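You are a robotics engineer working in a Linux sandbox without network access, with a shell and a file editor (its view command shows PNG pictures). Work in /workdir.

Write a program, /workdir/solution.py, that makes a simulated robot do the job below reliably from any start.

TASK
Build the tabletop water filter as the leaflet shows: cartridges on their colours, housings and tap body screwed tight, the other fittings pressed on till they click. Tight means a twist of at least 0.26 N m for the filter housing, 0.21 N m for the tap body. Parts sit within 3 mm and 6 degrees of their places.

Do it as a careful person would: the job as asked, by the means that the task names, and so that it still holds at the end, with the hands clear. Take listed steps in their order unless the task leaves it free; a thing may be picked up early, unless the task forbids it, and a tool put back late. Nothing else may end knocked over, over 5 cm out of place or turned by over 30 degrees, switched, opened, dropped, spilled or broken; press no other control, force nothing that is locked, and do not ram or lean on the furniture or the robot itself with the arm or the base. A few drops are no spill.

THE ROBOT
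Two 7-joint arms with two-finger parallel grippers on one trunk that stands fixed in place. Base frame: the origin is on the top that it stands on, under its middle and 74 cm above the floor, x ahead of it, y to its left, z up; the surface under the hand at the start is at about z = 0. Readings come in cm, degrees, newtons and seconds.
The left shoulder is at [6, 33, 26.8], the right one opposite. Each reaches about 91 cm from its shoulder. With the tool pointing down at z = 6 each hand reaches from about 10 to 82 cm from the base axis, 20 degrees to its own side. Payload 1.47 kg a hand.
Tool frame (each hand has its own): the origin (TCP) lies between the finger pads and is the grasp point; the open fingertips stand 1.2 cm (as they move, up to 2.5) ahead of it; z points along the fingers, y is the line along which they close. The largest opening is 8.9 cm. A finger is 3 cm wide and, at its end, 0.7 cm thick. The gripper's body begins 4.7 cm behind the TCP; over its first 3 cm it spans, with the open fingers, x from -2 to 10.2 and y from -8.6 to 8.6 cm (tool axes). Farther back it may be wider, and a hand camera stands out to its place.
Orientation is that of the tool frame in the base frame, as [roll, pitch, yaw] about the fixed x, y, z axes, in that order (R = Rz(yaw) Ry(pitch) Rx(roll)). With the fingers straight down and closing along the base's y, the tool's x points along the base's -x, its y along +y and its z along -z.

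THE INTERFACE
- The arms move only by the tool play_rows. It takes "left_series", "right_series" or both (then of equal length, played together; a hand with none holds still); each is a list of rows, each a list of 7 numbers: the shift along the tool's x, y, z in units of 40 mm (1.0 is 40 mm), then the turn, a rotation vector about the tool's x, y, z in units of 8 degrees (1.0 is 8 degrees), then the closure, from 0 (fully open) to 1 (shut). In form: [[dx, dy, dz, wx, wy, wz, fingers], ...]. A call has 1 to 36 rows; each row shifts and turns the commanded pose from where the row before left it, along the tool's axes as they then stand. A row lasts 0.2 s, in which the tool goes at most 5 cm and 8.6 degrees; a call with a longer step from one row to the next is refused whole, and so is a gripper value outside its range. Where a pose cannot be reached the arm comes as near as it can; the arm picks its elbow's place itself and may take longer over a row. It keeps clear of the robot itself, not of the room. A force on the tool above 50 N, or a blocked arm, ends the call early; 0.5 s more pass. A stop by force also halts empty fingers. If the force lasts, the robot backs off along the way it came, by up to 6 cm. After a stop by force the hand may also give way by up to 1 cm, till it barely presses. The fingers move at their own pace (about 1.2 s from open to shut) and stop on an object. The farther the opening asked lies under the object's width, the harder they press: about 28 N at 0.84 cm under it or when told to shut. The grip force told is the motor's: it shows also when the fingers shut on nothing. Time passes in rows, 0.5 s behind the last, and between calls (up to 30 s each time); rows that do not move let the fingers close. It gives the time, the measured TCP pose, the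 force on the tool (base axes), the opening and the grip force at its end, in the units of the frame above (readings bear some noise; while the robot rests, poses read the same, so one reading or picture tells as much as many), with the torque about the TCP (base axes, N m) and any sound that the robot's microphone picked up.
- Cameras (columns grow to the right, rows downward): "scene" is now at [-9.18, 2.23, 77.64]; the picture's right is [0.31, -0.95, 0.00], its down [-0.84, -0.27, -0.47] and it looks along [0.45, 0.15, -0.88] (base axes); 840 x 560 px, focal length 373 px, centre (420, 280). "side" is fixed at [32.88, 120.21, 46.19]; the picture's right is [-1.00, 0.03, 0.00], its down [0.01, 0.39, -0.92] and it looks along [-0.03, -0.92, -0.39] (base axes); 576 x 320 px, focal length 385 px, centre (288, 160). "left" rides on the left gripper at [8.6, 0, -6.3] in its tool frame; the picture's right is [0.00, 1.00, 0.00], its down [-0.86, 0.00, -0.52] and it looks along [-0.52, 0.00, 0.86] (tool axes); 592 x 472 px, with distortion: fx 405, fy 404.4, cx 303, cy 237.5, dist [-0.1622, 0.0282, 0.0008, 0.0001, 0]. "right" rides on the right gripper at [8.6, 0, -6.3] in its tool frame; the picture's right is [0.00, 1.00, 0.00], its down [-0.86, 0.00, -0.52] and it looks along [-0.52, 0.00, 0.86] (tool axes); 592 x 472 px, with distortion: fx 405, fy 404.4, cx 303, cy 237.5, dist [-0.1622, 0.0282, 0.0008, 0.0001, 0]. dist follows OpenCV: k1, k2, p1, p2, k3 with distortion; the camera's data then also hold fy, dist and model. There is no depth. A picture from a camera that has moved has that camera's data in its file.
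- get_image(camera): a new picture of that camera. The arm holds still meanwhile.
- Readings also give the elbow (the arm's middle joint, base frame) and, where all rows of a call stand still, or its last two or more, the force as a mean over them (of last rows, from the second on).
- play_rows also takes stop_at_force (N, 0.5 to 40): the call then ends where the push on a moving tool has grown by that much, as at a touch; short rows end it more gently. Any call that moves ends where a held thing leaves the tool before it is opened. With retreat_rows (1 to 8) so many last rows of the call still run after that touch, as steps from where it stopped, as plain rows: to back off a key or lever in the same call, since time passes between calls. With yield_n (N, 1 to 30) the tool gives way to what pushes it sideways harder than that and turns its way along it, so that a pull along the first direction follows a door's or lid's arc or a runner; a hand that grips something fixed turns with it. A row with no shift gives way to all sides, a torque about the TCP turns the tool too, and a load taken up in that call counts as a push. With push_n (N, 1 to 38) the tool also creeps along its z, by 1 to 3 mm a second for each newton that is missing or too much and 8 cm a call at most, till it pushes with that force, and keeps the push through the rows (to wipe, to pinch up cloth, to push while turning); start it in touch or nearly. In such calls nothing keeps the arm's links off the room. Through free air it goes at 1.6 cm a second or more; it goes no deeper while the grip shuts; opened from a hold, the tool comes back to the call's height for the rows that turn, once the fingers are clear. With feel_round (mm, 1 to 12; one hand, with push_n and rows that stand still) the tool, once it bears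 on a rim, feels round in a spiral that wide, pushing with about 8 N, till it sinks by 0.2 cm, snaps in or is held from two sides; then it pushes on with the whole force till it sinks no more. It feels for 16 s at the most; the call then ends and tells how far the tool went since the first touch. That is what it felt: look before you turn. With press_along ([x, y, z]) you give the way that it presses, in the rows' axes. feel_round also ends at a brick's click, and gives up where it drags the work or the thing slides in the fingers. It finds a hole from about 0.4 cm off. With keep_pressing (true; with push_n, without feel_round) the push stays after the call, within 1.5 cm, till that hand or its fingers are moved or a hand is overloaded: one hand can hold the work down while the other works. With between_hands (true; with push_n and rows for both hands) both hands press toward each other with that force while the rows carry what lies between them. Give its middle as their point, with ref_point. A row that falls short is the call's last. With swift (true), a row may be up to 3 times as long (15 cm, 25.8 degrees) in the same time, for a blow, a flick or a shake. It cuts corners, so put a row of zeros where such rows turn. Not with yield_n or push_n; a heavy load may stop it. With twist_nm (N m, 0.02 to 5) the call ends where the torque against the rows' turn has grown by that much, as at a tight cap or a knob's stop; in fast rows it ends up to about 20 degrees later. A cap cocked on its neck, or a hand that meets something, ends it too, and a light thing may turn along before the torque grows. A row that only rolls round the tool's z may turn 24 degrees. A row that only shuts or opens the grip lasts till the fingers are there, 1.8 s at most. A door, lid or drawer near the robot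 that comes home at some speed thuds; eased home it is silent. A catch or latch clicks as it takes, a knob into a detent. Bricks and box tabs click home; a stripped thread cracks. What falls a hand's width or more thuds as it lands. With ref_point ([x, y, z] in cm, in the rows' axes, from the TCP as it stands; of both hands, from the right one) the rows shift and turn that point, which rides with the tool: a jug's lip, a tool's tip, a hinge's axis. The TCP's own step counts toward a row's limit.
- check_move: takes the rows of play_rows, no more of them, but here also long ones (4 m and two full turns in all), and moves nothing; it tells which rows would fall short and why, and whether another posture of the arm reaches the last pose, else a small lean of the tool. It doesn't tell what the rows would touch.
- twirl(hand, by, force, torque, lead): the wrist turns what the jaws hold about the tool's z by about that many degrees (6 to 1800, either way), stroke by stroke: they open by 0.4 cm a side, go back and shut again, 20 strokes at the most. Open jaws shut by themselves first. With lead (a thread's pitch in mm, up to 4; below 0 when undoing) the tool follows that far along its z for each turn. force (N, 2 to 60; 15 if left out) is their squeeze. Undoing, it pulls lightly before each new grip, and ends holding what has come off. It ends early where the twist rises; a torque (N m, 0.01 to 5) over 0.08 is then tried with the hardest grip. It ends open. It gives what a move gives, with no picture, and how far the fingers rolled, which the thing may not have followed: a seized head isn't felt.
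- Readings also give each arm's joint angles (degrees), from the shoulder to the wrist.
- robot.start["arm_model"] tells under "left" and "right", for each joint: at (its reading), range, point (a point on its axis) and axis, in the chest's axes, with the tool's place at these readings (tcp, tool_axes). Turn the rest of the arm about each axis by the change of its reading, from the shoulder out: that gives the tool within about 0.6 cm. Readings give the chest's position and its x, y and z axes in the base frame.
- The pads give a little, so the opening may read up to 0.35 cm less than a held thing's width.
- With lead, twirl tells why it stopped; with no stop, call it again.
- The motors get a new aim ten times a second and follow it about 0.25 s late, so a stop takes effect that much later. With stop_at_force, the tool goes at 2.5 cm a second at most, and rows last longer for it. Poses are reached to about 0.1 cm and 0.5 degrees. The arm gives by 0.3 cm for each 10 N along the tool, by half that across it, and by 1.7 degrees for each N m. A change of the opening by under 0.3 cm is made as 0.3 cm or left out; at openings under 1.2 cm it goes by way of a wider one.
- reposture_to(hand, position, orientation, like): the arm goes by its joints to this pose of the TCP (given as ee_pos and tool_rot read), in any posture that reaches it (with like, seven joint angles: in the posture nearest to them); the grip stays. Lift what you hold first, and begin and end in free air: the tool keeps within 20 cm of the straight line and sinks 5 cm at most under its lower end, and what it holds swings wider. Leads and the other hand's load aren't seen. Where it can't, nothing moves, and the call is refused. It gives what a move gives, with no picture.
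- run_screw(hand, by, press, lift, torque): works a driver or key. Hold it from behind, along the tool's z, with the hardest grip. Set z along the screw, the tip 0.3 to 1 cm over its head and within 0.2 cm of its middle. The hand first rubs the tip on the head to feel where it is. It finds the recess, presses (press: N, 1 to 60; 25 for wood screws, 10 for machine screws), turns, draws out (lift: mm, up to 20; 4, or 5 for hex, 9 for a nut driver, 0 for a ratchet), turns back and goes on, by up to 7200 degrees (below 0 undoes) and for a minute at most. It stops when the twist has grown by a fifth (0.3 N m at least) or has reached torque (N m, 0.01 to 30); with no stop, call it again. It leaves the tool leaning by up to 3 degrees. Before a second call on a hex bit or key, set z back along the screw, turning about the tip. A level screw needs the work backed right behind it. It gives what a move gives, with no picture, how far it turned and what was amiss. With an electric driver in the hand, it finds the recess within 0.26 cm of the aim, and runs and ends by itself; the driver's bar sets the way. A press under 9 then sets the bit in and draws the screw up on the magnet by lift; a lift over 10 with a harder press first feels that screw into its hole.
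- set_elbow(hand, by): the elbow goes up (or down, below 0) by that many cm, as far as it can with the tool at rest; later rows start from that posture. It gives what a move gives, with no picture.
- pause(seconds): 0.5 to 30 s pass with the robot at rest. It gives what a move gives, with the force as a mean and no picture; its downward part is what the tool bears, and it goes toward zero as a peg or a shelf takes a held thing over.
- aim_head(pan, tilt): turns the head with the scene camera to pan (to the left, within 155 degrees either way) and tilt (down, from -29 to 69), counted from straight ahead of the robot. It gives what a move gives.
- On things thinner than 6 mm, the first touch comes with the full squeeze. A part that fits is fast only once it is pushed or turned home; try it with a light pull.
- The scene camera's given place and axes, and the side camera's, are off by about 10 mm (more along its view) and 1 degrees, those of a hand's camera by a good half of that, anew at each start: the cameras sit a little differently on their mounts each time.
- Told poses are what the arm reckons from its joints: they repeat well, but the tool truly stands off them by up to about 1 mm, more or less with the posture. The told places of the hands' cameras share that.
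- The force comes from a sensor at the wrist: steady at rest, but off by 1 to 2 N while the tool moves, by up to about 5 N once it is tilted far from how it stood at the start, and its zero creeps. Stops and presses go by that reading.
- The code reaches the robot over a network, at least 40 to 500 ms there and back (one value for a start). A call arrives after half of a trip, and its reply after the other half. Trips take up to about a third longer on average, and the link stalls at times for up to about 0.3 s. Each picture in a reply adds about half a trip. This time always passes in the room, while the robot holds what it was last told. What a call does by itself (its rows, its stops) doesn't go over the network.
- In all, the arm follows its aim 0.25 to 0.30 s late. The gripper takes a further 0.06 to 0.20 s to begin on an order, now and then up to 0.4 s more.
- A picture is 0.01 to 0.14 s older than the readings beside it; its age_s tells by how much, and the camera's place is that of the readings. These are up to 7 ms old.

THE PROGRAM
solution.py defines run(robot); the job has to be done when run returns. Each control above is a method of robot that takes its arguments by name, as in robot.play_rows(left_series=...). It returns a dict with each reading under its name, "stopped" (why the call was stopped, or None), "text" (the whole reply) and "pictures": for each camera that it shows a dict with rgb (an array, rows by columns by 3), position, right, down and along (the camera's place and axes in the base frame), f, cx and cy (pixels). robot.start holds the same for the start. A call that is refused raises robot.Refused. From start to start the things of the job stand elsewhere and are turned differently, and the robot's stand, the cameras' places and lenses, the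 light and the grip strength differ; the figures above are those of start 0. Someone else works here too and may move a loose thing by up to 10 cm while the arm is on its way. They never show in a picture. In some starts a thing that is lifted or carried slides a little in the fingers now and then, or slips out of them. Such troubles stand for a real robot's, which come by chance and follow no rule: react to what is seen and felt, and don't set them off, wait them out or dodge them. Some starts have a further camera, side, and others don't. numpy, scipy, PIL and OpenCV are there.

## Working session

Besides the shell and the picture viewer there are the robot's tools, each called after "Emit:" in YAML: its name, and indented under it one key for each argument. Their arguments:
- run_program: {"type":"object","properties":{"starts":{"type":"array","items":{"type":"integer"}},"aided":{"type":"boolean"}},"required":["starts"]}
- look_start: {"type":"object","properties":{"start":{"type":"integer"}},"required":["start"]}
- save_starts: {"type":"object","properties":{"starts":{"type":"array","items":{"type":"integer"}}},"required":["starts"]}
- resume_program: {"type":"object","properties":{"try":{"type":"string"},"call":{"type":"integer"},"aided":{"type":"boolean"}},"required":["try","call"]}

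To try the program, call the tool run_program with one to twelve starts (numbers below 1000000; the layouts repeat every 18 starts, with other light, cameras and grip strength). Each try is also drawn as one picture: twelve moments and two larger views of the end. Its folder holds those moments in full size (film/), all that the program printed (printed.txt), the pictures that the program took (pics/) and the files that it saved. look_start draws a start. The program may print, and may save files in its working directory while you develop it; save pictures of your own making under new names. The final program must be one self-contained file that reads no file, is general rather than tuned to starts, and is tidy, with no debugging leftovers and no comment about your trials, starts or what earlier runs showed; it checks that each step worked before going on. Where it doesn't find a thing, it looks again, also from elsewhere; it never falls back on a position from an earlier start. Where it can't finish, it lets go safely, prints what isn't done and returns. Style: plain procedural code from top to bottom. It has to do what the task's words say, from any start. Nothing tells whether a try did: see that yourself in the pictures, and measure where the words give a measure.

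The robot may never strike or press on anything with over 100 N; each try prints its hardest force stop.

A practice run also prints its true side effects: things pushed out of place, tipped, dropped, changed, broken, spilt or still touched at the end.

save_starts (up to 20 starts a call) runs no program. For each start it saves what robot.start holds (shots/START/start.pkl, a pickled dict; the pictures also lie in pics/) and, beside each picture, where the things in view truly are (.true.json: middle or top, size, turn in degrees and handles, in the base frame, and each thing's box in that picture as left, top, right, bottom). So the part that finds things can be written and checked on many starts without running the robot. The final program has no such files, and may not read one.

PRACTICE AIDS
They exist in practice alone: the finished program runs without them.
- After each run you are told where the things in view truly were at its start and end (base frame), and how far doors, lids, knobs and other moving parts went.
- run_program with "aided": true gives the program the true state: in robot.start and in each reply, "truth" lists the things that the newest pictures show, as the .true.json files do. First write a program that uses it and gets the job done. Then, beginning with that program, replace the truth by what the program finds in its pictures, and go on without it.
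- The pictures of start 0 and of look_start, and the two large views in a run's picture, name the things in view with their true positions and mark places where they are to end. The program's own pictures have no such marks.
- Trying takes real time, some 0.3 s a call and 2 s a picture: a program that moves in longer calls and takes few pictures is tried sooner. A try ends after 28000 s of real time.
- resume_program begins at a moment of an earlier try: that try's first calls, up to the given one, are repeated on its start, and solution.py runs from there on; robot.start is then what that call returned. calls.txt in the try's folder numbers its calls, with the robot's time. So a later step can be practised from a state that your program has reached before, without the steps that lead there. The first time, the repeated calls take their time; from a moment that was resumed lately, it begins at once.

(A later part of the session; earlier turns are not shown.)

Emit:
run_program:
  starts: [310,312,315,318,319,320,322,313,314,316,317,321]

```text
start 310: the program ran to its end; ended at 1237 s after 613 calls; force stops 0; side effects: none; picture: runs/024_start310/film.png
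truly, at the start (base frame, cm): filter base middle [34.0, -8.5, 3.1], turned -90.0 degrees; sealing ring middle [25.8, 33.9, 1.4], turned -90.0 degrees; yellow cartridge middle [30.3, 43.9, 4.6], turned 7.0 degrees; sealing ring middle [25.8, 25.3, 1.4], turned -90.0 degrees; black cartridge middle [63.4, 24.0, 4.6], turned 16.0 degrees; sealing ring middle [25.8, 16.7, 1.4], turned -90.0 degrees; green cartridge middle [34.6, 29.1, 5.1], turned -86.0 degrees; tap washer middle [27.8, -52.7, 1.5], turned -90.0 degrees; drip well middle [36.1, -52.7, 1.4], turned -90.0 degrees; drip grid middle [36.1, -43.4, 1.8], turned -90.0 degrees; filter housing middle [43.0, 33.9, 5.6], turned -90.0 degrees; filter housing middle [42.5, 25.1, 3.3], turned -34.0 degrees; filter housing middle [43.0, 16.7, 5.6], turned -90.0 degrees; red elbow middle [46.9, -15.0, 0.8], turned 72.0 degrees; orange elbow middle [20.6, -20.0, 0.8], turned -44.0 degrees; pressure gauge middle [13.3, -49.7, 1.7], turned 11.0 degrees
truly, at the end (base frame, cm): filter base middle [34.0, -8.5, 3.1], turned -90.0 degrees; sealing ring middle [37.4, -5.0, 3.9], turned 73.0 degrees; yellow cartridge middle [37.6, 3.5, 8.3], turned -62.0 degrees; sealing ring middle [37.6, -13.5, 3.9], turned -129.0 degrees; black cartridge middle [37.6, -5.0, 8.3], turned 107.0 degrees; sealing ring middle [37.5, 3.6, 3.9], turned -133.0 degrees; green cartridge middle [37.5, -13.5, 8.3], turned -135.0 degrees; tap washer middle [30.0, -13.9, 4.0], turned 100.0 degrees; drip well middle [30.2, -20.7, 4.6], turned 90.0 degrees; drip grid middle [30.1, -20.7, 5.4], turned -90.0 degrees; filter housing middle [37.5, -5.0, 9.2], turned -152.0 degrees; filter housing middle [37.5, -13.5, 9.2], turned 63.0 degrees; filter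 housing middle [37.5, 3.5, 9.2], turned -115.0 degrees; red elbow middle [29.5, 5.5, 5.4], turned -90.0 degrees; orange elbow middle [29.5, 1.0, 5.4], turned -90.0 degrees; pressure gauge middle [30.0, -4.0, 5.4], turned -110.0 degrees
Looking for the housing, because it is not where it was.
Looking for the mineral cartridge, because it has slipped out of the fingers.
1237 2930 68

start 312: the program ran to its end; ended at 1439 s after 613 calls; force stops 0; side effects: none; picture: runs/024_start312/film.png
truly, at the start (base frame, cm): filter base middle [28.0, -1.3, 3.1], turned -90.0 degrees; sealing ring middle [21.4, 38.6, 1.4], turned -90.0 degrees; yellow cartridge middle [45.7, 9.2, 4.6], turned -113.0 degrees; sealing ring middle [21.4, 30.0, 1.4], turned -90.0 degrees; black cartridge middle [26.4, 48.9, 4.6], turned -154.0 degrees; sealing ring middle [21.4, 21.4, 1.4], turned -90.0 degrees; green cartridge middle [29.9, 27.7, 5.1], turned -134.0 degrees; tap washer middle [23.5, -47.1, 1.5], turned -89.0 degrees; drip well middle [31.8, -46.9, 1.4], turned -89.0 degrees; drip grid middle [31.7, -37.6, 1.8], turned -89.0 degrees; filter housing middle [49.5, 45.6, 2.8], turned 43.0 degrees; filter housing middle [38.6, 30.0, 5.6], turned -90.0 degrees; filter housing middle [38.6, 21.4, 5.6], turned -90.0 degrees; red elbow middle [23.8, -24.0, 1.1], turned 122.0 degrees; orange elbow middle [2.7, -41.5, 0.8], turned 47.0 degrees; pressure gauge middle [13.2, -10.7, 1.7], turned -122.0 degrees
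truly, at the end (base frame, cm): filter base middle [28.0, -1.3, 3.1], turned -90.0 degrees; sealing ring middle [31.5, 10.7, 3.9], turned 138.0 degrees; yellow cartridge middle [31.5, 10.8, 8.3], turned -101.0 degrees; sealing ring middle [31.5, -6.3, 3.9], turned -2.0 degrees; black cartridge middle [31.4, 2.2, 8.3], turned 120.0 degrees; sealing ring middle [31.4, 2.2, 3.9], turned -130.0 degrees; green cartridge middle [31.5, -6.3, 8.3], turned -180.0 degrees; tap washer middle [23.9, -6.8, 4.0], turned 111.0 degrees; drip well middle [24.2, -13.5, 4.6], turned -90.0 degrees; drip grid middle [24.1, -13.4, 5.4], turned -90.0 degrees; filter housing middle [31.5, -6.3, 9.2], turned 65.0 degrees; filter housing middle [31.5, 2.2, 9.2], turned -136.0 degrees; filter housing middle [31.5, 10.7, 9.2], turned -102.0 degrees; red elbow middle [23.5, 12.7, 5.4], turned -90.0 degrees; orange elbow middle [23.5, 8.2, 5.4], turned -89.0 degrees; pressure gauge middle [24.0, 3.2, 5.4], turned -66.0 degrees
Trying anew, because the fingers met something beside the ring.
Trying anew, because the fingers did not get the tap washer.
Looking for the tap washer, because it is not where it was.
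Looking for the red elbow, because it has slipped out of the fingers.
Looking for the red elbow, because it has slipped out of the fingers.
1439 3177 80

start 315: the program ran to its end; ended at 1294 s after 616 calls; force stops 0; side effects: none; picture: runs/024_start315/film.png
truly, at the start (base frame, cm): filter base middle [29.0, 6.5, 3.1], turned -90.0 degrees; sealing ring middle [21.4, 48.6, 1.4], turned -90.0 degrees; yellow cartridge middle [19.9, 60.2, 4.6], turned -104.0 degrees; sealing ring middle [21.4, 40.0, 1.4], turned -90.0 degrees; black cartridge middle [47.3, 18.5, 4.6], turned 150.0 degrees; sealing ring middle [21.4, 31.4, 1.4], turned -90.0 degrees; green cartridge middle [31.6, 37.5, 5.1], turned 27.0 degrees; tap washer middle [21.2, -35.8, 1.5], turned -90.0 degrees; drip well middle [29.5, -35.8, 1.4], turned -90.0 degrees; drip grid middle [29.5, -26.5, 1.8], turned -90.0 degrees; filter housing middle [32.7, 57.4, 2.8], turned -33.0 degrees; filter housing middle [38.6, 40.0, 5.6], turned -90.0 degrees; filter housing middle [38.6, 31.4, 5.6], turned -90.0 degrees; red elbow middle [14.6, -4.3, 0.8], turned -91.0 degrees; orange elbow middle [16.7, -10.5, 0.8], turned 23.0 degrees; pressure gauge middle [19.7, -18.0, 2.2], turned 173.0 degrees
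truly, at the end (base frame, cm): filter base middle [29.0, 6.5, 3.1], turned -90.0 degrees; sealing ring middle [32.5, 18.5, 3.9], turned -75.0 degrees; yellow cartridge middle [32.6, 18.5, 8.3], turned 163.0 degrees; sealing ring middle [32.4, 10.0, 3.9], turned 45.0 degrees; black cartridge middle [32.6, 10.0, 8.3], turned 122.0 degrees; sealing ring middle [32.6, 1.4, 3.9], turned -114.0 degrees; green cartridge middle [32.6, 1.5, 8.3], turned -29.0 degrees; tap washer middle [25.0, 1.0, 4.0], turned 59.0 degrees; drip well middle [25.2, -5.7, 4.6], turned -90.0 degrees; drip grid middle [25.2, -5.7, 5.4], turned -90.0 degrees; filter housing middle [32.5, 1.5, 9.2], turned 31.0 degrees; filter housing middle [32.5, 10.0, 9.2], turned -153.0 degrees; filter housing middle [32.5, 18.5, 9.2], turned -83.0 degrees; red elbow middle [24.5, 20.5, 5.4], turned -89.0 degrees; orange elbow middle [24.5, 16.0, 5.4], turned -90.0 degrees; pressure gauge middle [25.0, 11.0, 5.4], turned 63.0 degrees
Trying anew, because the fingers met something beside the tap washer.
Looking for the red elbow, because it has slipped out of the fingers.
1294 3024 83

start 318: the program ran to its end; ended at 1240 s after 626 calls; force stops 0; side effects: none; picture: runs/024_start318/film.png
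truly, at the start (base frame, cm): filter base middle [30.9, 26.3, 3.1], turned 20.0 degrees; sealing ring middle [26.8, 62.9, 1.4], turned -90.0 degrees; yellow cartridge middle [35.0, 71.5, 4.6], turned -62.0 degrees; sealing ring middle [26.8, 54.3, 1.4], turned -90.0 degrees; black cartridge middle [5.3, 58.6, 4.6], turned 31.0 degrees; sealing ring middle [26.7, 45.7, 1.4], turned -90.0 degrees; green cartridge middle [35.4, 58.6, 5.1], turned 127.0 degrees; tap washer middle [27.8, -22.7, 1.5], turned -88.0 degrees; drip well middle [17.2, -19.2, 0.9], turned -176.0 degrees; drip grid middle [35.7, -13.1, 1.8], turned -88.0 degrees; filter housing middle [22.9, 72.9, 2.8], turned 126.0 degrees; filter housing middle [44.0, 54.2, 5.6], turned -90.0 degrees; filter housing middle [43.9, 45.6, 5.6], turned -90.0 degrees; red elbow middle [29.1, 3.4, 0.8], turned -165.0 degrees; orange elbow middle [15.4, 5.5, 0.8], turned 177.0 degrees; pressure gauge middle [36.6, 4.3, 1.7], turned -95.0 degrees
truly, at the end (base frame, cm): filter base middle [30.8, 26.3, 3.1], turned 20.0 degrees; sealing ring middle [26.4, 28.4, 3.9], turned -54.0 degrees; yellow cartridge middle [18.4, 25.5, 8.3], turned 75.0 degrees; sealing ring middle [18.3, 25.5, 3.9], turned -59.0 degrees; black cartridge middle [26.4, 28.5, 8.3], turned -67.0 degrees; sealing ring middle [34.3, 31.4, 3.9], turned -43.0 degrees; green cartridge middle [34.3, 31.3, 8.3], turned 85.0 degrees; tap washer middle [37.3, 24.5, 4.0], turned -45.0 degrees; drip well middle [43.6, 26.9, 4.6], turned -160.0 degrees; drip grid middle [43.6, 26.9, 5.4], turned 21.0 degrees; filter housing middle [34.3, 31.4, 9.2], turned -116.0 degrees; filter housing middle [18.4, 25.5, 9.2], turned 165.0 degrees; filter housing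 middle [26.3, 28.4, 9.2], turned -117.0 degrees; red elbow middle [19.3, 17.3, 5.4], turned 20.0 degrees; orange elbow middle [23.5, 18.8, 5.4], turned 20.0 degrees; pressure gauge middle [28.0, 21.0, 5.4], turned -67.0 degrees
Looking for the housing, because it is not where it was.
Trying anew, because there is no free way for the right hand.
1240 3116 77

start 319: the program ran to its end; ended at 1268 s after 588 calls; force stops 0; side effects: none; picture: runs/024_start319/film.png
truly, at the start (base frame, cm): filter base middle [31.7, 23.9, 3.1], turned -32.0 degrees; sealing ring middle [26.4, 63.6, 1.4], turned -90.0 degrees; yellow cartridge middle [37.1, 45.8, 5.1], turned 86.0 degrees; sealing ring middle [26.4, 55.0, 1.4], turned -90.0 degrees; black cartridge middle [57.6, 47.8, 4.6], turned 4.0 degrees; sealing ring middle [26.4, 46.4, 1.4], turned -90.0 degrees; green cartridge middle [34.0, 56.1, 5.1], turned 103.0 degrees; tap washer middle [25.8, -25.1, 1.5], turned -91.0 degrees; drip well middle [34.1, -25.2, 1.4], turned -91.0 degrees; drip grid middle [34.2, -15.9, 1.8], turned -91.0 degrees; filter housing middle [12.5, 64.8, 2.8], turned -108.0 degrees; filter housing middle [43.6, 55.0, 5.6], turned -90.0 degrees; filter housing middle [43.6, 46.4, 5.6], turned -90.0 degrees; red elbow middle [46.2, 0.8, 0.8], turned 75.0 degrees; orange elbow middle [20.7, -14.4, 0.8], turned -27.0 degrees; pressure gauge middle [38.1, 2.8, 1.7], turned -38.0 degrees
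truly, at the end (base frame, cm): filter base middle [31.6, 23.8, 3.1], turned -31.0 degrees; sealing ring middle [23.2, 33.1, 3.9], turned 20.0 degrees; yellow cartridge middle [23.1, 33.0, 8.3], turned -81.0 degrees; sealing ring middle [30.4, 28.7, 3.9], turned 137.0 degrees; black cartridge middle [30.5, 28.6, 8.3], turned -28.0 degrees; sealing ring middle [37.7, 24.2, 3.9], turned 137.0 degrees; green cartridge middle [37.8, 24.3, 8.3], turned 52.0 degrees; tap washer middle [34.2, 17.5, 4.0], turned -100.0 degrees; drip well middle [40.1, 14.3, 4.6], turned -31.0 degrees; drip grid middle [40.1, 14.2, 5.4], turned -31.0 degrees; filter housing middle [37.7, 24.2, 9.2], turned -174.0 degrees; filter housing middle [23.2, 33.1, 9.2], turned 145.0 degrees; filter housing middle [30.4, 28.7, 9.2], turned -122.0 degrees; red elbow middle [17.3, 27.3, 5.4], turned -32.0 degrees; orange elbow middle [21.2, 24.9, 5.4], turned -31.0 degrees; pressure gauge middle [25.7, 22.8, 5.4], turned -12.0 degrees
Looking for the housing, because it is not where it was.
1267 3113 69

start 320: the program ran to its end; ended at 1214 s after 585 calls; force stops 0; side effects: none; picture: runs/024_start320/film.png
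truly, at the start (base frame, cm): filter base middle [28.2, -0.2, 3.1], turned 34.0 degrees; sealing ring middle [25.3, 39.4, 1.4], turned -92.0 degrees; yellow cartridge middle [42.9, 38.6, 5.1], turned 53.0 degrees; sealing ring middle [25.0, 30.8, 1.4], turned -92.0 degrees; black cartridge middle [50.7, 32.0, 4.6], turned -102.0 degrees; sealing ring middle [24.8, 22.2, 1.4], turned -92.0 degrees; green cartridge middle [32.1, 28.4, 5.1], turned -66.0 degrees; tap washer middle [27.9, -47.1, 1.5], turned -88.0 degrees; drip well middle [36.2, -46.8, 1.4], turned -88.0 degrees; drip grid middle [35.8, -37.5, 1.8], turned -88.0 degrees; filter housing middle [53.4, 8.8, 2.8], turned 151.0 degrees; filter housing middle [42.2, 30.4, 5.6], turned -92.0 degrees; filter housing middle [42.0, 21.8, 5.6], turned -92.0 degrees; red elbow middle [43.9, -23.9, 1.2], turned 108.0 degrees; orange elbow middle [20.6, -21.5, 0.8], turned -114.0 degrees; pressure gauge middle [29.3, -28.5, 2.2], turned 170.0 degrees
truly, at the end (base frame, cm): filter base middle [28.2, -0.2, 3.1], turned 34.0 degrees; sealing ring middle [16.2, -4.0, 3.9], turned 63.0 degrees; yellow cartridge middle [16.3, -4.1, 8.3], turned -25.0 degrees; sealing ring middle [23.3, 0.7, 3.9], turned 133.0 degrees; black cartridge middle [23.3, 0.7, 8.3], turned -164.0 degrees; sealing ring middle [30.4, 5.5, 3.9], turned -109.0 degrees; green cartridge middle [30.4, 5.5, 8.3], turned -101.0 degrees; tap washer middle [35.0, -0.4, 4.0], turned -75.0 degrees; drip well middle [40.5, 3.5, 4.6], turned 34.0 degrees; drip grid middle [40.4, 3.5, 5.4], turned 34.0 degrees; filter housing middle [30.4, 5.5, 9.2], turned -144.0 degrees; filter housing middle [23.3, 0.7, 9.2], turned -161.0 degrees; filter housing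 middle [16.3, -4.0, 9.2], turned -134.0 degrees; red elbow middle [19.1, -11.8, 5.4], turned 34.0 degrees; orange elbow middle [22.8, -9.2, 5.4], turned 34.0 degrees; pressure gauge middle [26.7, -6.0, 5.4], turned -178.0 degrees
Looking for the drip well, because it is not where it was.
1214 2951 56

start 322: the program ran to its end; ended at 631 s after 316 calls; force stops 0; side effects: none; picture: runs/024_start322/film.png
truly, at the start (base frame, cm): filter base middle [34.0, 1.5, 3.1], turned -90.0 degrees; sealing ring middle [26.4, 43.6, 1.4], turned -90.0 degrees; yellow cartridge middle [55.6, 9.0, 4.6], turned -148.0 degrees; sealing ring middle [26.4, 35.0, 1.4], turned -90.0 degrees; black cartridge middle [12.8, 11.5, 4.6], turned -24.0 degrees; sealing ring middle [26.4, 26.4, 1.4], turned -90.0 degrees; green cartridge middle [36.9, 36.8, 5.1], turned -32.0 degrees; tap washer middle [27.1, -40.5, 1.5], turned -90.0 degrees; drip well middle [35.4, -40.5, 1.4], turned -90.0 degrees; drip grid middle [35.4, -31.2, 1.8], turned -90.0 degrees; filter housing middle [53.5, 50.3, 2.8], turned 140.0 degrees; filter housing middle [43.6, 35.0, 5.6], turned -90.0 degrees; filter housing middle [43.6, 26.4, 5.6], turned -90.0 degrees; red elbow middle [19.8, -47.8, 0.8], turned 122.0 degrees; orange elbow middle [30.1, -21.7, 1.3], turned -49.0 degrees; pressure gauge middle [17.7, -11.8, 1.7], turned 44.0 degrees
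truly, at the end (base frame, cm): filter base middle [34.0, 1.5, 3.1], turned -90.0 degrees; sealing ring middle [37.5, 5.0, 3.9], turned 130.0 degrees; yellow cartridge middle [37.6, 13.5, 8.3], turned -172.0 degrees; sealing ring middle [37.5, 13.5, 3.9], turned -100.0 degrees; black cartridge middle [37.5, 5.1, 8.3], turned -51.0 degrees; sealing ring middle [37.6, -3.5, 3.9], turned -112.0 degrees; green cartridge middle [37.5, -3.4, 8.3], turned -90.0 degrees; tap washer middle [27.1, -40.5, 1.5], turned -90.0 degrees; drip well middle [35.4, -40.5, 1.4], turned -90.0 degrees; drip grid middle [35.4, -31.2, 1.8], turned -90.0 degrees; filter housing middle [54.8, 35.2, 5.5], turned 163.0 degrees; filter housing middle [37.5, 13.5, 9.2], turned -167.0 degrees; filter housing middle [37.5, 5.0, 9.2], turned -129.0 degrees; red elbow middle [19.8, -47.8, 0.8], turned 122.0 degrees; orange elbow middle [30.1, -21.7, 1.3], turned -49.0 degrees; pressure gauge middle [17.7, -11.8, 1.7], turned 44.0 degrees
Looking for the housing, because it has slipped out of the fingers.
Stopped, because no housing was found. Not done: housing, tap washer, drip well, mineral cartridge, drip grid, tap body, flow knob, orange elbow, red elbow, gauge, spout.
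631 1367 46

start 313: the program ran to its end; ended at 1327 s after 597 calls; force stops 0; side effects: none; picture: runs/024_start313/film.png
truly, at the start (base frame, cm): filter base middle [30.4, 9.6, 3.1], turned -93.0 degrees; sealing ring middle [26.4, 53.6, 1.4], turned -90.0 degrees; yellow cartridge middle [45.6, 52.9, 5.1], turned -93.0 degrees; sealing ring middle [26.4, 45.0, 1.4], turned -90.0 degrees; black cartridge middle [53.5, 29.2, 4.6], turned -144.0 degrees; sealing ring middle [26.4, 36.4, 1.4], turned -90.0 degrees; green cartridge middle [32.9, 48.2, 5.1], turned -13.0 degrees; tap washer middle [26.4, -32.8, 1.5], turned -92.0 degrees; drip well middle [34.7, -33.0, 1.4], turned -92.0 degrees; drip grid middle [34.9, -23.7, 1.8], turned -92.0 degrees; filter housing middle [40.0, 63.8, 2.8], turned -46.0 degrees; filter housing middle [43.6, 45.0, 5.6], turned -90.0 degrees; filter housing middle [43.6, 36.4, 5.6], turned -90.0 degrees; red elbow middle [11.5, 1.9, 0.8], turned -34.0 degrees; orange elbow middle [24.3, -13.5, 1.4], turned 145.0 degrees; pressure gauge middle [47.0, 4.3, 1.7], turned -151.0 degrees
truly, at the end (base frame, cm): filter base middle [30.3, 9.7, 3.1], turned -92.0 degrees; sealing ring middle [34.2, 21.6, 3.9], turned -176.0 degrees; yellow cartridge middle [34.3, 21.5, 8.3], turned -144.0 degrees; sealing ring middle [33.9, 13.1, 3.9], turned 66.0 degrees; black cartridge middle [34.0, 13.0, 8.3], turned -171.0 degrees; sealing ring middle [33.6, 4.6, 3.9], turned 97.0 degrees; green cartridge middle [33.6, 4.6, 8.3], turned -85.0 degrees; tap washer middle [26.2, 4.3, 4.0], turned -135.0 degrees; drip well middle [26.1, -2.4, 4.6], turned 88.0 degrees; drip grid middle [26.1, -2.4, 5.4], turned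 -92.0 degrees; filter housing middle [33.6, 4.6, 9.2], turned 69.0 degrees; filter housing middle [33.9, 13.0, 9.2], turned -140.0 degrees; filter housing middle [34.2, 21.5, 9.2], turned -160.0 degrees; red elbow middle [26.3, 23.8, 5.4], turned -92.0 degrees; orange elbow middle [26.1, 19.3, 5.4], turned -92.0 degrees; pressure gauge middle [26.5, 14.3, 5.4], turned -173.0 degrees
Trying anew, because the ring has slid in the fingers.
Looking for the housing, because it has slipped out of the fingers.
1327 3108 70

start 314: the program ran to its end; ended at 1283 s after 632 calls; force stops 0; side effects: none; picture: runs/024_start314/film.png
truly, at the start (base frame, cm): filter base middle [32.7, -8.6, 3.1], turned -89.0 degrees; sealing ring middle [27.0, 32.7, 1.4], turned -90.0 degrees; yellow cartridge middle [55.1, 8.7, 4.6], turned 131.0 degrees; sealing ring middle [27.0, 24.1, 1.4], turned -90.0 degrees; black cartridge middle [29.0, 42.0, 4.6], turned 63.0 degrees; sealing ring middle [27.0, 15.5, 1.4], turned -90.0 degrees; green cartridge middle [38.0, 22.2, 5.1], turned 88.0 degrees; tap washer middle [26.5, -50.3, 1.5], turned -94.0 degrees; drip well middle [34.8, -50.9, 1.4], turned -94.0 degrees; drip grid middle [35.5, -41.6, 1.8], turned -94.0 degrees; filter housing middle [35.8, 29.0, 3.3], turned -123.0 degrees; filter housing middle [44.2, 24.0, 5.6], turned -90.0 degrees; filter housing middle [44.2, 15.4, 5.6], turned -90.0 degrees; red elbow middle [29.1, -62.0, 0.8], turned -80.0 degrees; orange elbow middle [21.6, -34.8, 0.8], turned -111.0 degrees; pressure gauge middle [16.8, -18.2, 1.7], turned -167.0 degrees
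truly, at the end (base frame, cm): filter base middle [32.7, -8.6, 3.1], turned -89.0 degrees; sealing ring middle [36.2, -13.6, 3.9], turned -63.0 degrees; yellow cartridge middle [36.0, 3.5, 8.3], turned 139.0 degrees; sealing ring middle [36.1, -5.0, 3.9], turned 170.0 degrees; black cartridge middle [36.1, -5.0, 8.3], turned -5.0 degrees; sealing ring middle [35.9, 3.5, 3.9], turned -102.0 degrees; green cartridge middle [36.3, -13.5, 8.3], turned 46.0 degrees; tap washer middle [28.8, -14.1, 4.0], turned 95.0 degrees; drip well middle [29.0, -20.9, 4.6], turned -89.0 degrees; drip grid middle [29.0, -20.9, 5.4], turned -89.0 degrees; filter housing middle [36.3, -13.5, 9.2], turned -134.0 degrees; filter housing middle [36.1, -5.0, 9.2], turned -135.0 degrees; filter housing middle [36.0, 3.5, 9.2], turned -117.0 degrees; red elbow middle [27.9, 5.3, 5.4], turned -89.0 degrees; orange elbow middle [28.0, 0.8, 5.4], turned -89.0 degrees; pressure gauge middle [28.6, -4.2, 5.4], turned -115.0 degrees
Looking for the housing, because it is not where it was.
1283 3176 77

start 316: the program ran to its end; ended at 472 s after 205 calls; force stops 0; side effects: none; picture: runs/024_start316/film.png
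truly, at the start (base frame, cm): filter base middle [34.0, -3.5, 3.1], turned -90.0 degrees; sealing ring middle [26.4, 38.6, 1.4], turned -90.0 degrees; yellow cartridge middle [21.0, 11.1, 4.6], turned 121.0 degrees; sealing ring middle [26.4, 30.0, 1.4], turned -90.0 degrees; black cartridge middle [54.9, 31.4, 4.6], turned -178.0 degrees; sealing ring middle [26.4, 21.4, 1.4], turned -90.0 degrees; green cartridge middle [35.8, 36.0, 5.1], turned 65.0 degrees; tap washer middle [26.2, -45.8, 1.5], turned -90.0 degrees; drip well middle [11.0, -11.2, 0.9], turned 73.0 degrees; drip grid middle [34.5, -36.5, 1.8], turned -90.0 degrees; filter housing middle [54.8, 10.3, 2.8], turned 139.0 degrees; filter housing middle [43.6, 30.0, 5.6], turned -90.0 degrees; filter housing middle [38.2, 22.6, 3.3], turned -94.0 degrees; red elbow middle [11.0, -21.8, 0.8], turned 42.0 degrees; orange elbow middle [50.3, -27.3, 0.8], turned -28.0 degrees; pressure gauge middle [31.0, -26.9, 2.2], turned 128.0 degrees
truly, at the end (base frame, cm): filter base middle [34.0, -3.5, 3.1], turned -90.0 degrees; sealing ring middle [37.5, 8.5, 3.9], turned 31.0 degrees; yellow cartridge middle [21.0, 11.1, 4.6], turned 121.0 degrees; sealing ring middle [37.5, 0.0, 3.9], turned -81.0 degrees; black cartridge middle [54.9, 31.4, 4.6], turned -178.0 degrees; sealing ring middle [26.2, 21.7, 1.4], turned -90.0 degrees; green cartridge middle [35.7, 36.2, 5.1], turned 64.0 degrees; tap washer middle [26.2, -45.8, 1.5], turned -90.0 degrees; drip well middle [11.0, -11.2, 0.9], turned 73.0 degrees; drip grid middle [34.5, -36.5, 1.8], turned -90.0 degrees; filter housing middle [54.8, 10.3, 2.8], turned 139.0 degrees; filter housing middle [43.4, 30.2, 5.6], turned -90.0 degrees; filter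 housing middle [37.8, 22.8, 3.3], turned 177.0 degrees; red elbow middle [11.0, -21.8, 0.8], turned 42.0 degrees; orange elbow middle [50.3, -27.3, 0.8], turned -28.0 degrees; pressure gauge middle [31.0, -26.9, 2.2], turned 128.0 degrees
Trying anew, because the ring has slid in the fingers.
Trying anew, because the fingers met something beside the ring.
Trying anew, because the fingers met something beside the ring.
Trying anew, because the fingers met something beside the ring.
Trying anew, because the fingers met something beside the ring.
Trying anew, because the fingers met something beside the ring.
Trying anew, because the fingers met something beside the ring.
Trying anew, because the fingers met something beside the ring.
Trying anew, because the fingers met something beside the ring.
Trying anew, because the fingers met something beside the ring.
Trying anew, because the fingers met something beside the ring.
Trying anew, because the fingers met something beside the ring.
Trying anew, because the fingers met something beside the ring.
Trying anew, because the fingers met something beside the ring.
Trying anew, because the fingers met something beside the ring.
Trying anew, because the fingers met something beside the ring.
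Trying anew, because the fingers met something beside the ring.
Trying anew, because the fingers met something beside the ring.
Trying anew, because the fingers met something beside the ring.
Trying anew, because the fingers met something beside the ring.
Trying anew, because the fingers met something beside the ring.
Trying anew, because the fingers met something beside the ring.
Stopped, because it did not go on in many tries. Not done: ring, yellow cartridge, black cartridge, green cartridge, housing, housing, housing, tap washer, drip well, mineral cartridge, drip grid, tap body, flow knob, orange elbow, red elbow, gauge, spout.
472 968 66

start 317: the program ran to its end; ended at 1101 s after 557 calls; force stops 1, the hardest at 50 N; side effects: none; picture: runs/024_start317/film.png
truly, at the start (base frame, cm): filter base middle [34.0, -8.5, 3.1], turned -90.0 degrees; sealing ring middle [28.0, 31.2, 1.4], turned -87.0 degrees; yellow cartridge middle [6.7, 22.4, 4.6], turned 136.0 degrees; sealing ring middle [28.5, 22.6, 1.4], turned -87.0 degrees; black cartridge middle [58.2, 35.2, 4.6], turned 149.0 degrees; sealing ring middle [28.9, 14.0, 1.4], turned -87.0 degrees; green cartridge middle [37.9, 18.8, 5.1], turned 70.0 degrees; tap washer middle [27.8, -53.6, 1.5], turned -92.0 degrees; drip well middle [36.1, -54.0, 1.4], turned -92.0 degrees; drip grid middle [36.5, -44.7, 1.8], turned -92.0 degrees; filter housing middle [29.4, 43.0, 2.8], turned 160.0 degrees; filter housing middle [45.7, 23.5, 5.6], turned -87.0 degrees; filter housing middle [46.1, 14.9, 5.6], turned -87.0 degrees; red elbow middle [26.3, -28.7, 0.8], turned -54.0 degrees; orange elbow middle [47.4, -22.1, 0.8], turned -36.0 degrees; pressure gauge middle [18.5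, -32.4, 1.7], turned 86.0 degrees
truly, at the end (base frame, cm): filter base middle [34.0, -8.5, 3.1], turned -90.0 degrees; sealing ring middle [37.4, -13.5, 3.9], turned -60.0 degrees; yellow cartridge middle [37.5, 3.5, 8.3], turned -176.0 degrees; sealing ring middle [37.4, -5.0, 3.9], turned 171.0 degrees; black cartridge middle [37.5, -5.0, 8.3], turned 97.0 degrees; sealing ring middle [37.4, 3.6, 3.9], turned -89.0 degrees; green cartridge middle [37.5, -13.5, 8.3], turned 38.0 degrees; tap washer middle [30.0, -14.0, 4.0], turned 97.0 degrees; drip well middle [30.2, -20.6, 4.6], turned -90.0 degrees; drip grid middle [30.2, -20.6, 5.4], turned -91.0 degrees; filter housing middle [37.5, -13.5, 9.2], turned 4.0 degrees; filter housing middle [37.5, -5.0, 9.2], turned -133.0 degrees; filter housing middle [37.5, 3.5, 9.2], turned -97.0 degrees; red elbow middle [29.5, 5.5, 5.4], turned -90.0 degrees; orange elbow middle [29.5, 1.0, 5.4], turned -89.0 degrees; pressure gauge middle [30.0, -4.0, 5.4], turned -39.0 degrees
Trying anew, because the spot for the mineral cartridge is not free.
1101 2615 60

start 321: the program ran to its end; ended at 1176 s after 610 calls; force stops 0; side effects: none; picture: runs/024_start321/film.png
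truly, at the start (base frame, cm): filter base middle [29.0, -3.5, 3.1], turned -90.0 degrees; sealing ring middle [21.4, 38.6, 1.4], turned -90.0 degrees; yellow cartridge middle [2.8, 9.1, 4.6], turned 38.0 degrees; sealing ring middle [21.4, 30.0, 1.4], turned -90.0 degrees; black cartridge middle [17.5, 5.4, 4.6], turned 113.0 degrees; sealing ring middle [21.4, 21.4, 1.4], turned -90.0 degrees; green cartridge middle [30.2, 23.8, 5.1], turned 66.0 degrees; tap washer middle [21.2, -45.8, 1.5], turned -90.0 degrees; drip well middle [4.6, -47.9, 0.9], turned -137.0 degrees; drip grid middle [29.5, -36.5, 1.8], turned -90.0 degrees; filter housing middle [49.2, 34.0, 2.8], turned 89.0 degrees; filter housing middle [38.6, 30.0, 5.6], turned -90.0 degrees; filter housing middle [38.6, 21.4, 5.6], turned -90.0 degrees; red elbow middle [23.7, -26.4, 1.3], turned -145.0 degrees; orange elbow middle [10.1, -16.8, 0.8], turned -176.0 degrees; pressure gauge middle [33.4, -28.4, 2.2], turned 0.0 degrees
truly, at the end (base frame, cm): filter base middle [29.0, -3.5, 3.1], turned -90.0 degrees; sealing ring middle [32.5, 8.5, 3.9], turned -158.0 degrees; yellow cartridge middle [32.6, 8.5, 8.3], turned -62.0 degrees; sealing ring middle [32.5, -8.6, 3.9], turned -70.0 degrees; black cartridge middle [32.5, 0.0, 8.3], turned 127.0 degrees; sealing ring middle [32.5, -0.1, 3.9], turned -124.0 degrees; green cartridge middle [32.5, -8.5, 8.3], turned 17.0 degrees; tap washer middle [25.0, -9.0, 4.0], turned 101.0 degrees; drip well middle [25.1, -15.7, 4.6], turned -90.0 degrees; drip grid middle [25.1, -15.7, 5.4], turned -90.0 degrees; filter housing middle [32.5, -8.5, 9.2], turned -164.0 degrees; filter housing middle [32.5, 0.0, 9.2], turned -143.0 degrees; filter housing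 middle [32.5, 8.5, 9.2], turned -118.0 degrees; red elbow middle [24.5, 10.5, 5.4], turned -90.0 degrees; orange elbow middle [24.5, 6.0, 5.4], turned -90.0 degrees; pressure gauge middle [25.0, 1.0, 5.4], turned 168.0 degrees
Looking for the housing, because it is not where it was.
1176 2985 74
```

```bash
cd /workdir && cat cl.sh && . ./cl.sh && R=024 show 316 60 110 200 | head -120
```

```text
cl () 
{ 
    sed -E 's/ \| (left|right) joints allow[^/]*//; s/the force on the tool changed by as much as was asked.*/FORCE/; s/ (left|right) joints allow[^/]*//' $1 | cut -c1-${2:-200}
}
show () 
{ 
    grep -E '^[0-9]' runs/${R:-019}_start$1/notes.txt | awk -v a=$2 -v b=$3 '$1>=a && $1<=b' | sed -E 's/(left|right) joints allow[^]]*\]//' | cut -c1-${4:-170}
}
61 147 see ring 0.61 [-0.06 0 0.02 0.05 0.01 -0.23] 1
62 151 down ring -0.08 [0.03 -0.01 0.08 -0.05 0.02 -0.18] stopped in row 12 (left hand): the force on the tool changed by as much as was asked; the commanded pose now lies on the row's line, as far al
63 153 grip ring 0.88 27.6
65 156 held ring 0.73 [-0.04 -0.02 -0.04 0.08 0.04 1.66] | 0.72 [-0.07 -0.03 -0.06 0.14 0.12 0.90]
65 156 base base 0.58 221 [0 0 0.02 -0.01 0.01 0.03]
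66 159 touch ring -0.07 [0.01 -0.04] [0.10 0.30 -0.10 -0.06 0.02 -0.01] 
69 161 base base 0.68 264 [-0.01 0 -0.02 0 0.01 -0.01]
71 166 after ring 0.74 [-0.01 0.01 0.73 0.13 -14.1 -3.08] true None
74 175 bear ring left -0.20 0 [-0.20 -0.40 0.30 0.05 -0.04 0.01]
75 176 wipe [-4.20 2.70 9.70 0.04 -0.02 0]
78 178 base base 0.76 263 [0.02 0 0.03 0 0.01 0]
80 182 after ring 0.61 [0.03 0.06 0.04 -1.73 -1.00 -1.15] true None
80 182 PLAN ring right True 0 0.04 0.80 0.80 [26.4 30.0 1.20]
89 203 see ring 0.73 [0.07 0.12 0.02 -0.09 -0.11 3.62] 1
90 207 down ring 0.27 [0.06 -0.07 -0.27 0.23 -0.06 0.18] stopped in row 11 (right hand): the force on the tool changed by as much as was asked; the commanded pose now lies on the row's line, as far al
90 207 TROUBLE the fingers met something beside the ring  / stopped in row 11 (right hand): the force on the tool changed by as much as was asked; the commanded pose now lies on the row's line, as far
91 209 PLAN ring right True 0.14 0.04 0.80 0.80 [26.4 30.1 1.22]
93 212 see ring 0.69 [-0.02 0.14 -0.01 0.06 0.04 -1.51] 1
94 216 down ring 0.25 [0 -0.07 -0.25 0.02 0.23 -0.33] stopped in row 11 (right hand): the force on the tool changed by as much as was asked; the commanded pose now lies on the row's line, as far along
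94 216 TROUBLE the fingers met something beside the ring  / stopped in row 11 (right hand): the force on the tool changed by as much as was asked; the commanded pose now lies on the row's line, as far
95 217 PLAN ring right True 0.07 0.04 0.80 0.80 [26.4 30.3 1.21]
97 223 see ring 0.74 [0.10 -0.31 0.01 0.14 -0.04 2.82] 1
98 227 down ring 0.23 [-0.01 0.04 -0.23 -0.24 0.57 0.09] stopped in row 12 (right hand): the force on the tool changed by as much as was asked; the commanded pose now lies on the row's line, as far al
98 227 TROUBLE the fingers met something beside the ring  / stopped in row 12 (right hand): the force on the tool changed by as much as was asked; the commanded pose now lies on the row's line, as far
99 228 PLAN ring right True 0.15 0.04 0.80 0.80 [26.5 29.9 1.22]
101 235 see ring 0.70 [0.03 0.46 -0.01 -0.15 0.11 6.26] 1
102 238 down ring 0.25 [0.01 -0.09 -0.25 0.14 -0.23 0.05] stopped in row 11 (right hand): the force on the tool changed by as much as was asked; the commanded pose now lies on the row's line, as far a
102 238 TROUBLE the fingers met something beside the ring  / stopped in row 11 (right hand): the force on the tool changed by as much as was asked; the commanded pose now lies on the row's line, as fa
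103 240 PLAN ring right True 0.06 0.04 0.80 0.80 [26.5 30.4 1.21]
109 252 see ring 0.73 [0.19 -0.10 -0.02 0.02 0.03 0.90] 1
110 255 down ring 0.28 [0.02 0.04 -0.28 -0.33 -0.24 -0.05] stopped in row 11 (right hand): the force on the tool changed by as much as was asked; the commanded pose now lies on the row's line, as far 
110 255 TROUBLE the fingers met something beside the ring  / stopped in row 11 (right hand): the force on the tool changed by as much as was asked; the commanded pose now lies on the row's line, as fa
```

```bash
cd /workdir && . ./cl.sh && R=024 show 322 265 316 220 | head -120
```

```text
269 553 finds housing [[0.21 [58.5 37.1 2.94] -0.03] [0.15 [53.1 36.0 5.33] 1.00] [0.14 [52.4 35.9 5.24] -1.00]]
289 589 finds housing [[0.20 [53.8 35.8 3.27] 0.08] [0.19 [60.0 34.3 3.49] 0.03] [0.15 [53.1 35.5 4.99] -1.00]]
315 627 finds housing [[0.19 [60.0 34.3 3.49] 0.03] [0.16 [53.8 35.8 3.24] 0.06] [0.13 [53.1 35.5 5.02] -1.00]]
```

```bash
cd /workdir && . ./cl.sh && R=024 show 316 0 60 200 | head -60; R=024 show 316 110 205 160 | grep -E 'down|PLAN' | head -50; echo; R=024 show 322 215 270 200; ls runs/024_start316/pics | head -80; ls runs/024_start322/pics | tail -70 | tr '\n' ' '
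```

```text
27 50 calibrated right 0.66
39 78 calibrated left 0.70
43 87 PLAN ring left True 15.0 15.1 0.80 0.80 [26.4 38.6 1.20]
47 113 see ring 0.71 [0.09 -0.08 0.01 0.05 0.01 2.98] 1
48 117 down ring -0.08 [-0.02 0.03 0.08 -0.08 -0.14 0.07] stopped in row 11 (left hand): the force on the tool changed by as much as was asked; the commanded pose now lies on the row's line, as far al
49 118 grip ring 0.40 25.5
52 127 held ring 0.55 [-0.25 -0.11 -0.08 -2.57 -5.03 -5.54] | 0.55 [-0.24 -0.08 -0.28 -4.37 -4.19 -3.87]
52 127 base base 0.69 236 [0 0 0.01 0.01 0 -0.09]
52 127 TROUBLE the ring has slid in the fingers 
56 135 held ring 0.59 [-0.01 -0.24 -0.02 -2.96 -0.90 -2.48] | 0.60 [-0.02 -0.25 -0.06 -3.70 -0.91 -2.03]
57 139 set ring -0.20
59 142 PLAN ring left True 0 0.05 0.80 0.80 [16.9 0.20 0]
110 255 down ring 0.28 [0.02 0.04 -0.28 -0.33 -0.24 -0.05] stopped in row 11 (right hand): the force on the tool changed by as much as was asked; the commanded 
111 256 PLAN ring right True 14.9 15.0 0.80 0.80 [26.7 30.3 1.19]
114 267 down ring 0.25 [0.07 -0.04 -0.24 -0.25 0.16 0.01] stopped in row 11 (right hand): the force on the tool changed by as much as was asked; the commanded p
115 268 PLAN ring right True 0.16 0.04 0.80 0.80 [26.6 30.0 1.22]
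118 275 down ring 0.26 [0.09 0.07 -0.26 -0.12 0 -0.13] stopped in row 11 (right hand): the force on the tool changed by as much as was asked; the commanded pose
119 277 PLAN ring right True 0.10 0.04 0.80 0.80 [26.7 30.0 1.21]
122 289 down ring 0.25 [-0.01 0.10 -0.25 -0.01 -0.22 0.05] stopped in row 11 (right hand): the force on the tool changed by as much as was asked; the commanded 
123 290 PLAN ring right True 15.0 15.0 0.80 0.80 [26.8 30.3 1.20]
126 302 down ring 0.19 [0.08 0.09 -0.17 0.06 -0.13 -0.35] stopped in row 11 (right hand): the force on the tool changed by as much as was asked; the commanded p
127 303 PLAN ring right True 14.9 15.0 0.80 0.80 [26.8 30.1 1.22]
130 311 down ring -0.07 [-0.03 -0.01 0.06 0.18 -0.02 0.16] None
153 349 PLAN ring right True 0 0.08 0.80 0.80 [26.4 21.4 1.20]
156 358 down ring 0.20 [0.03 0.08 -0.20 0.10 0.22 0.20] stopped in row 11 (right hand): the force on the tool changed by as much as was asked; the commanded pos
157 359 PLAN ring right True 0.12 0.08 0.80 0.80 [26.3 21.6 1.22]
160 365 down ring 0.21 [0 -0.07 -0.21 0.15 0.12 0.08] stopped in row 11 (right hand): the force on the tool changed by as much as was asked; the commanded pose 
161 366 PLAN ring right True 0.15 0.08 0.80 0.80 [26.5 21.5 1.23]
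164 373 down ring 0.18 [-0.04 0.01 -0.18 -0.40 -0.07 -0.04] stopped in row 11 (right hand): the force on the tool changed by as much as was asked; the commanded
165 374 PLAN ring right True 0.20 0.08 0.80 0.80 [26.4 21.6 1.23]
168 381 down ring 0.19 [0.03 0.04 -0.19 0.46 0.21 -0.02] stopped in row 11 (right hand): the force on the tool changed by as much as was asked; the commanded po
169 382 PLAN ring right True 0.11 0.08 0.80 0.80 [26.4 21.5 1.24]
172 392 down ring 0.22 [0.05 -0.02 -0.22 0.10 0.32 -0.09] stopped in row 12 (right hand): the force on the tool changed by as much as was asked; the commanded p
173 393 PLAN ring right True 0.08 0.08 0.80 0.80 [26.2 21.7 1.22]
176 402 down ring 0.19 [0.08 0.07 -0.19 -0.42 0.16 0.05] stopped in row 11 (right hand): the force on the tool changed by as much as was asked; the commanded po
177 403 PLAN ring right True 0.13 0.08 0.80 0.80 [26.6 21.6 1.22]
180 410 down ring 0.19 [0.05 -0.02 -0.19 -0.01 -0.29 0.09] stopped in row 11 (right hand): the force on the tool changed by as much as was asked; the commanded 
181 411 PLAN ring right True 0.22 0.08 0.80 0.80 [26.4 21.5 1.24]
184 420 down ring 0.25 [0.04 -0.04 -0.25 -0.28 0.07 -0.04] stopped in row 12 (right hand): the force on the tool changed by as much as was asked; the commanded 
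185 422 PLAN ring right True 0.18 0.08 0.80 0.80 [26.3 21.7 1.22]
188 429 down ring 0.21 [-0.05 -0.07 -0.21 0.55 0.01 0.25] stopped in row 11 (right hand): the force on the tool changed by as much as was asked; the commanded p
189 430 PLAN ring right True 0.10 0.08 0.80 0.80 [26.3 21.9 1.21]
192 441 down ring 0.19 [0 0.03 -0.19 -0.04 -0.12 -0.04] stopped in row 11 (right hand): the force on the tool changed by as much as was asked; the commanded pos
193 442 PLAN ring right True 0.04 0.08 0.80 0.80 [26.7 21.7 1.22]
196 449 down ring 0.19 [0.03 0.01 -0.19 0.03 -0.13 0.18] stopped in row 11 (right hand): the force on the tool changed by as much as was asked; the commanded po
197 450 PLAN ring right True 0.18 0.08 0.80 0.80 [26.6 21.6 1.23]
200 461 down ring 0.26 [-0.02 0 -0.26 -0.15 -0.02 0.14] stopped in row 12 (right hand): the force on the tool changed by as much as was asked; the commanded pos

216 464 finds housing [[0.38 [62.1 39.2 3.21] 0]]
220 471 finds housing [[0.38 [62.1 39.2 3.21] 0] [0.25 [52.6 42.9 2.73] -0.02] [0.16 [52.5 35.9 5.22] -1.00]]
225 483 finds housing [[0.27 [63.7 42.4 2.81] 0.07] [0.25 [58.5 37.1 2.95] -0.03] [0.15 [52.5 35.9 5.24] -1.00]]
243 511 finds housing [[0.21 [58.5 37.1 2.94] -0.03] [0.15 [53.2 36.0 5.28] 1.00] [0.15 [52.4 35.9 5.24] -1.00]]
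269 553 finds housing [[0.21 [58.5 37.1 2.94] -0.03] [0.15 [53.1 36.0 5.33] 1.00] [0.14 [52.4 35.9 5.24] -1.00]]
000_left.json
000_left.png
000_right.json
000_right.png
000_scene.json
000_scene.png
000_side.json
000_side.png
005_right.json
005_right.png
008_left.json
008_left.png
010_left.json
010_left.png
013_left.json
013_left.png
015_left.json
015_left.png
020_right.json
020_right.png
023_right.json
023_right.png
026_right.json
026_right.png
030_right.json
030_right.png
033_right.json
033_right.png
035_right.json
035_right.png
039_right.json
039_right.png
046_left.json
046_left.png
049_left.json
049_left.png
051_left.json
051_left.png
055_left.json
055_left.png
062_left.json
062_left.png
069_left.json
069_left.png
074_left.json
074_left.png
080_left.json
080_left.png
085_left.json
085_left.png
089_left.json
089_left.png
092_left.json
092_left.png
100_left.json
100_left.png
102_left.json
102_left.png
113_right.json
113_right.png
118_right.json
118_right.png
123_right.json
123_right.png
128_right.json
128_right.png
137_right.json
137_right.png
142_right.json
142_right.png
146_right.json
146_right.png
151_right.json
151_right.png
155_right.json
155_right.png
160_right.json
160_right.png
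168_right.json
168_right.png
269_left.json 269_left.png 271_left.json 271_left.png 273_left.json 273_left.png 278_right.json 278_right.png 280_right.json 280_right.png 282_right.json 282_right.png 284_right.json 284_right.png 289_left.json 289_left.png 291_left.json 291_left.png 294_left.json 294_left.png 296_left.json 296_left.png 298_left.json 298_left.png 303_right.json 303_right.png 305_right.json 305_right.png 307_right.json 307_right.png 309_right.json 309_right.png 311_right.json 311_right.png 316_left.json 316_left.png 318_left.json 318_left.png 320_left.json 320_left.png 322_left.json 322_left.png 326_right.json 326_right.png 328_right.json 328_right.png 330_right.json 330_right.png 333_right.json 333_right.png 338_left.json 338_left.png 340_left.json 340_left.png 342_left.json 342_left.png 344_left.json 344_left.png 346_left.json 346_left.png 351_right.json 351_right.png 354_right.json 354_right.png 356_right.json 356_right.png 358_right.json 358_right.png 360_right.json 360_right.png 
```

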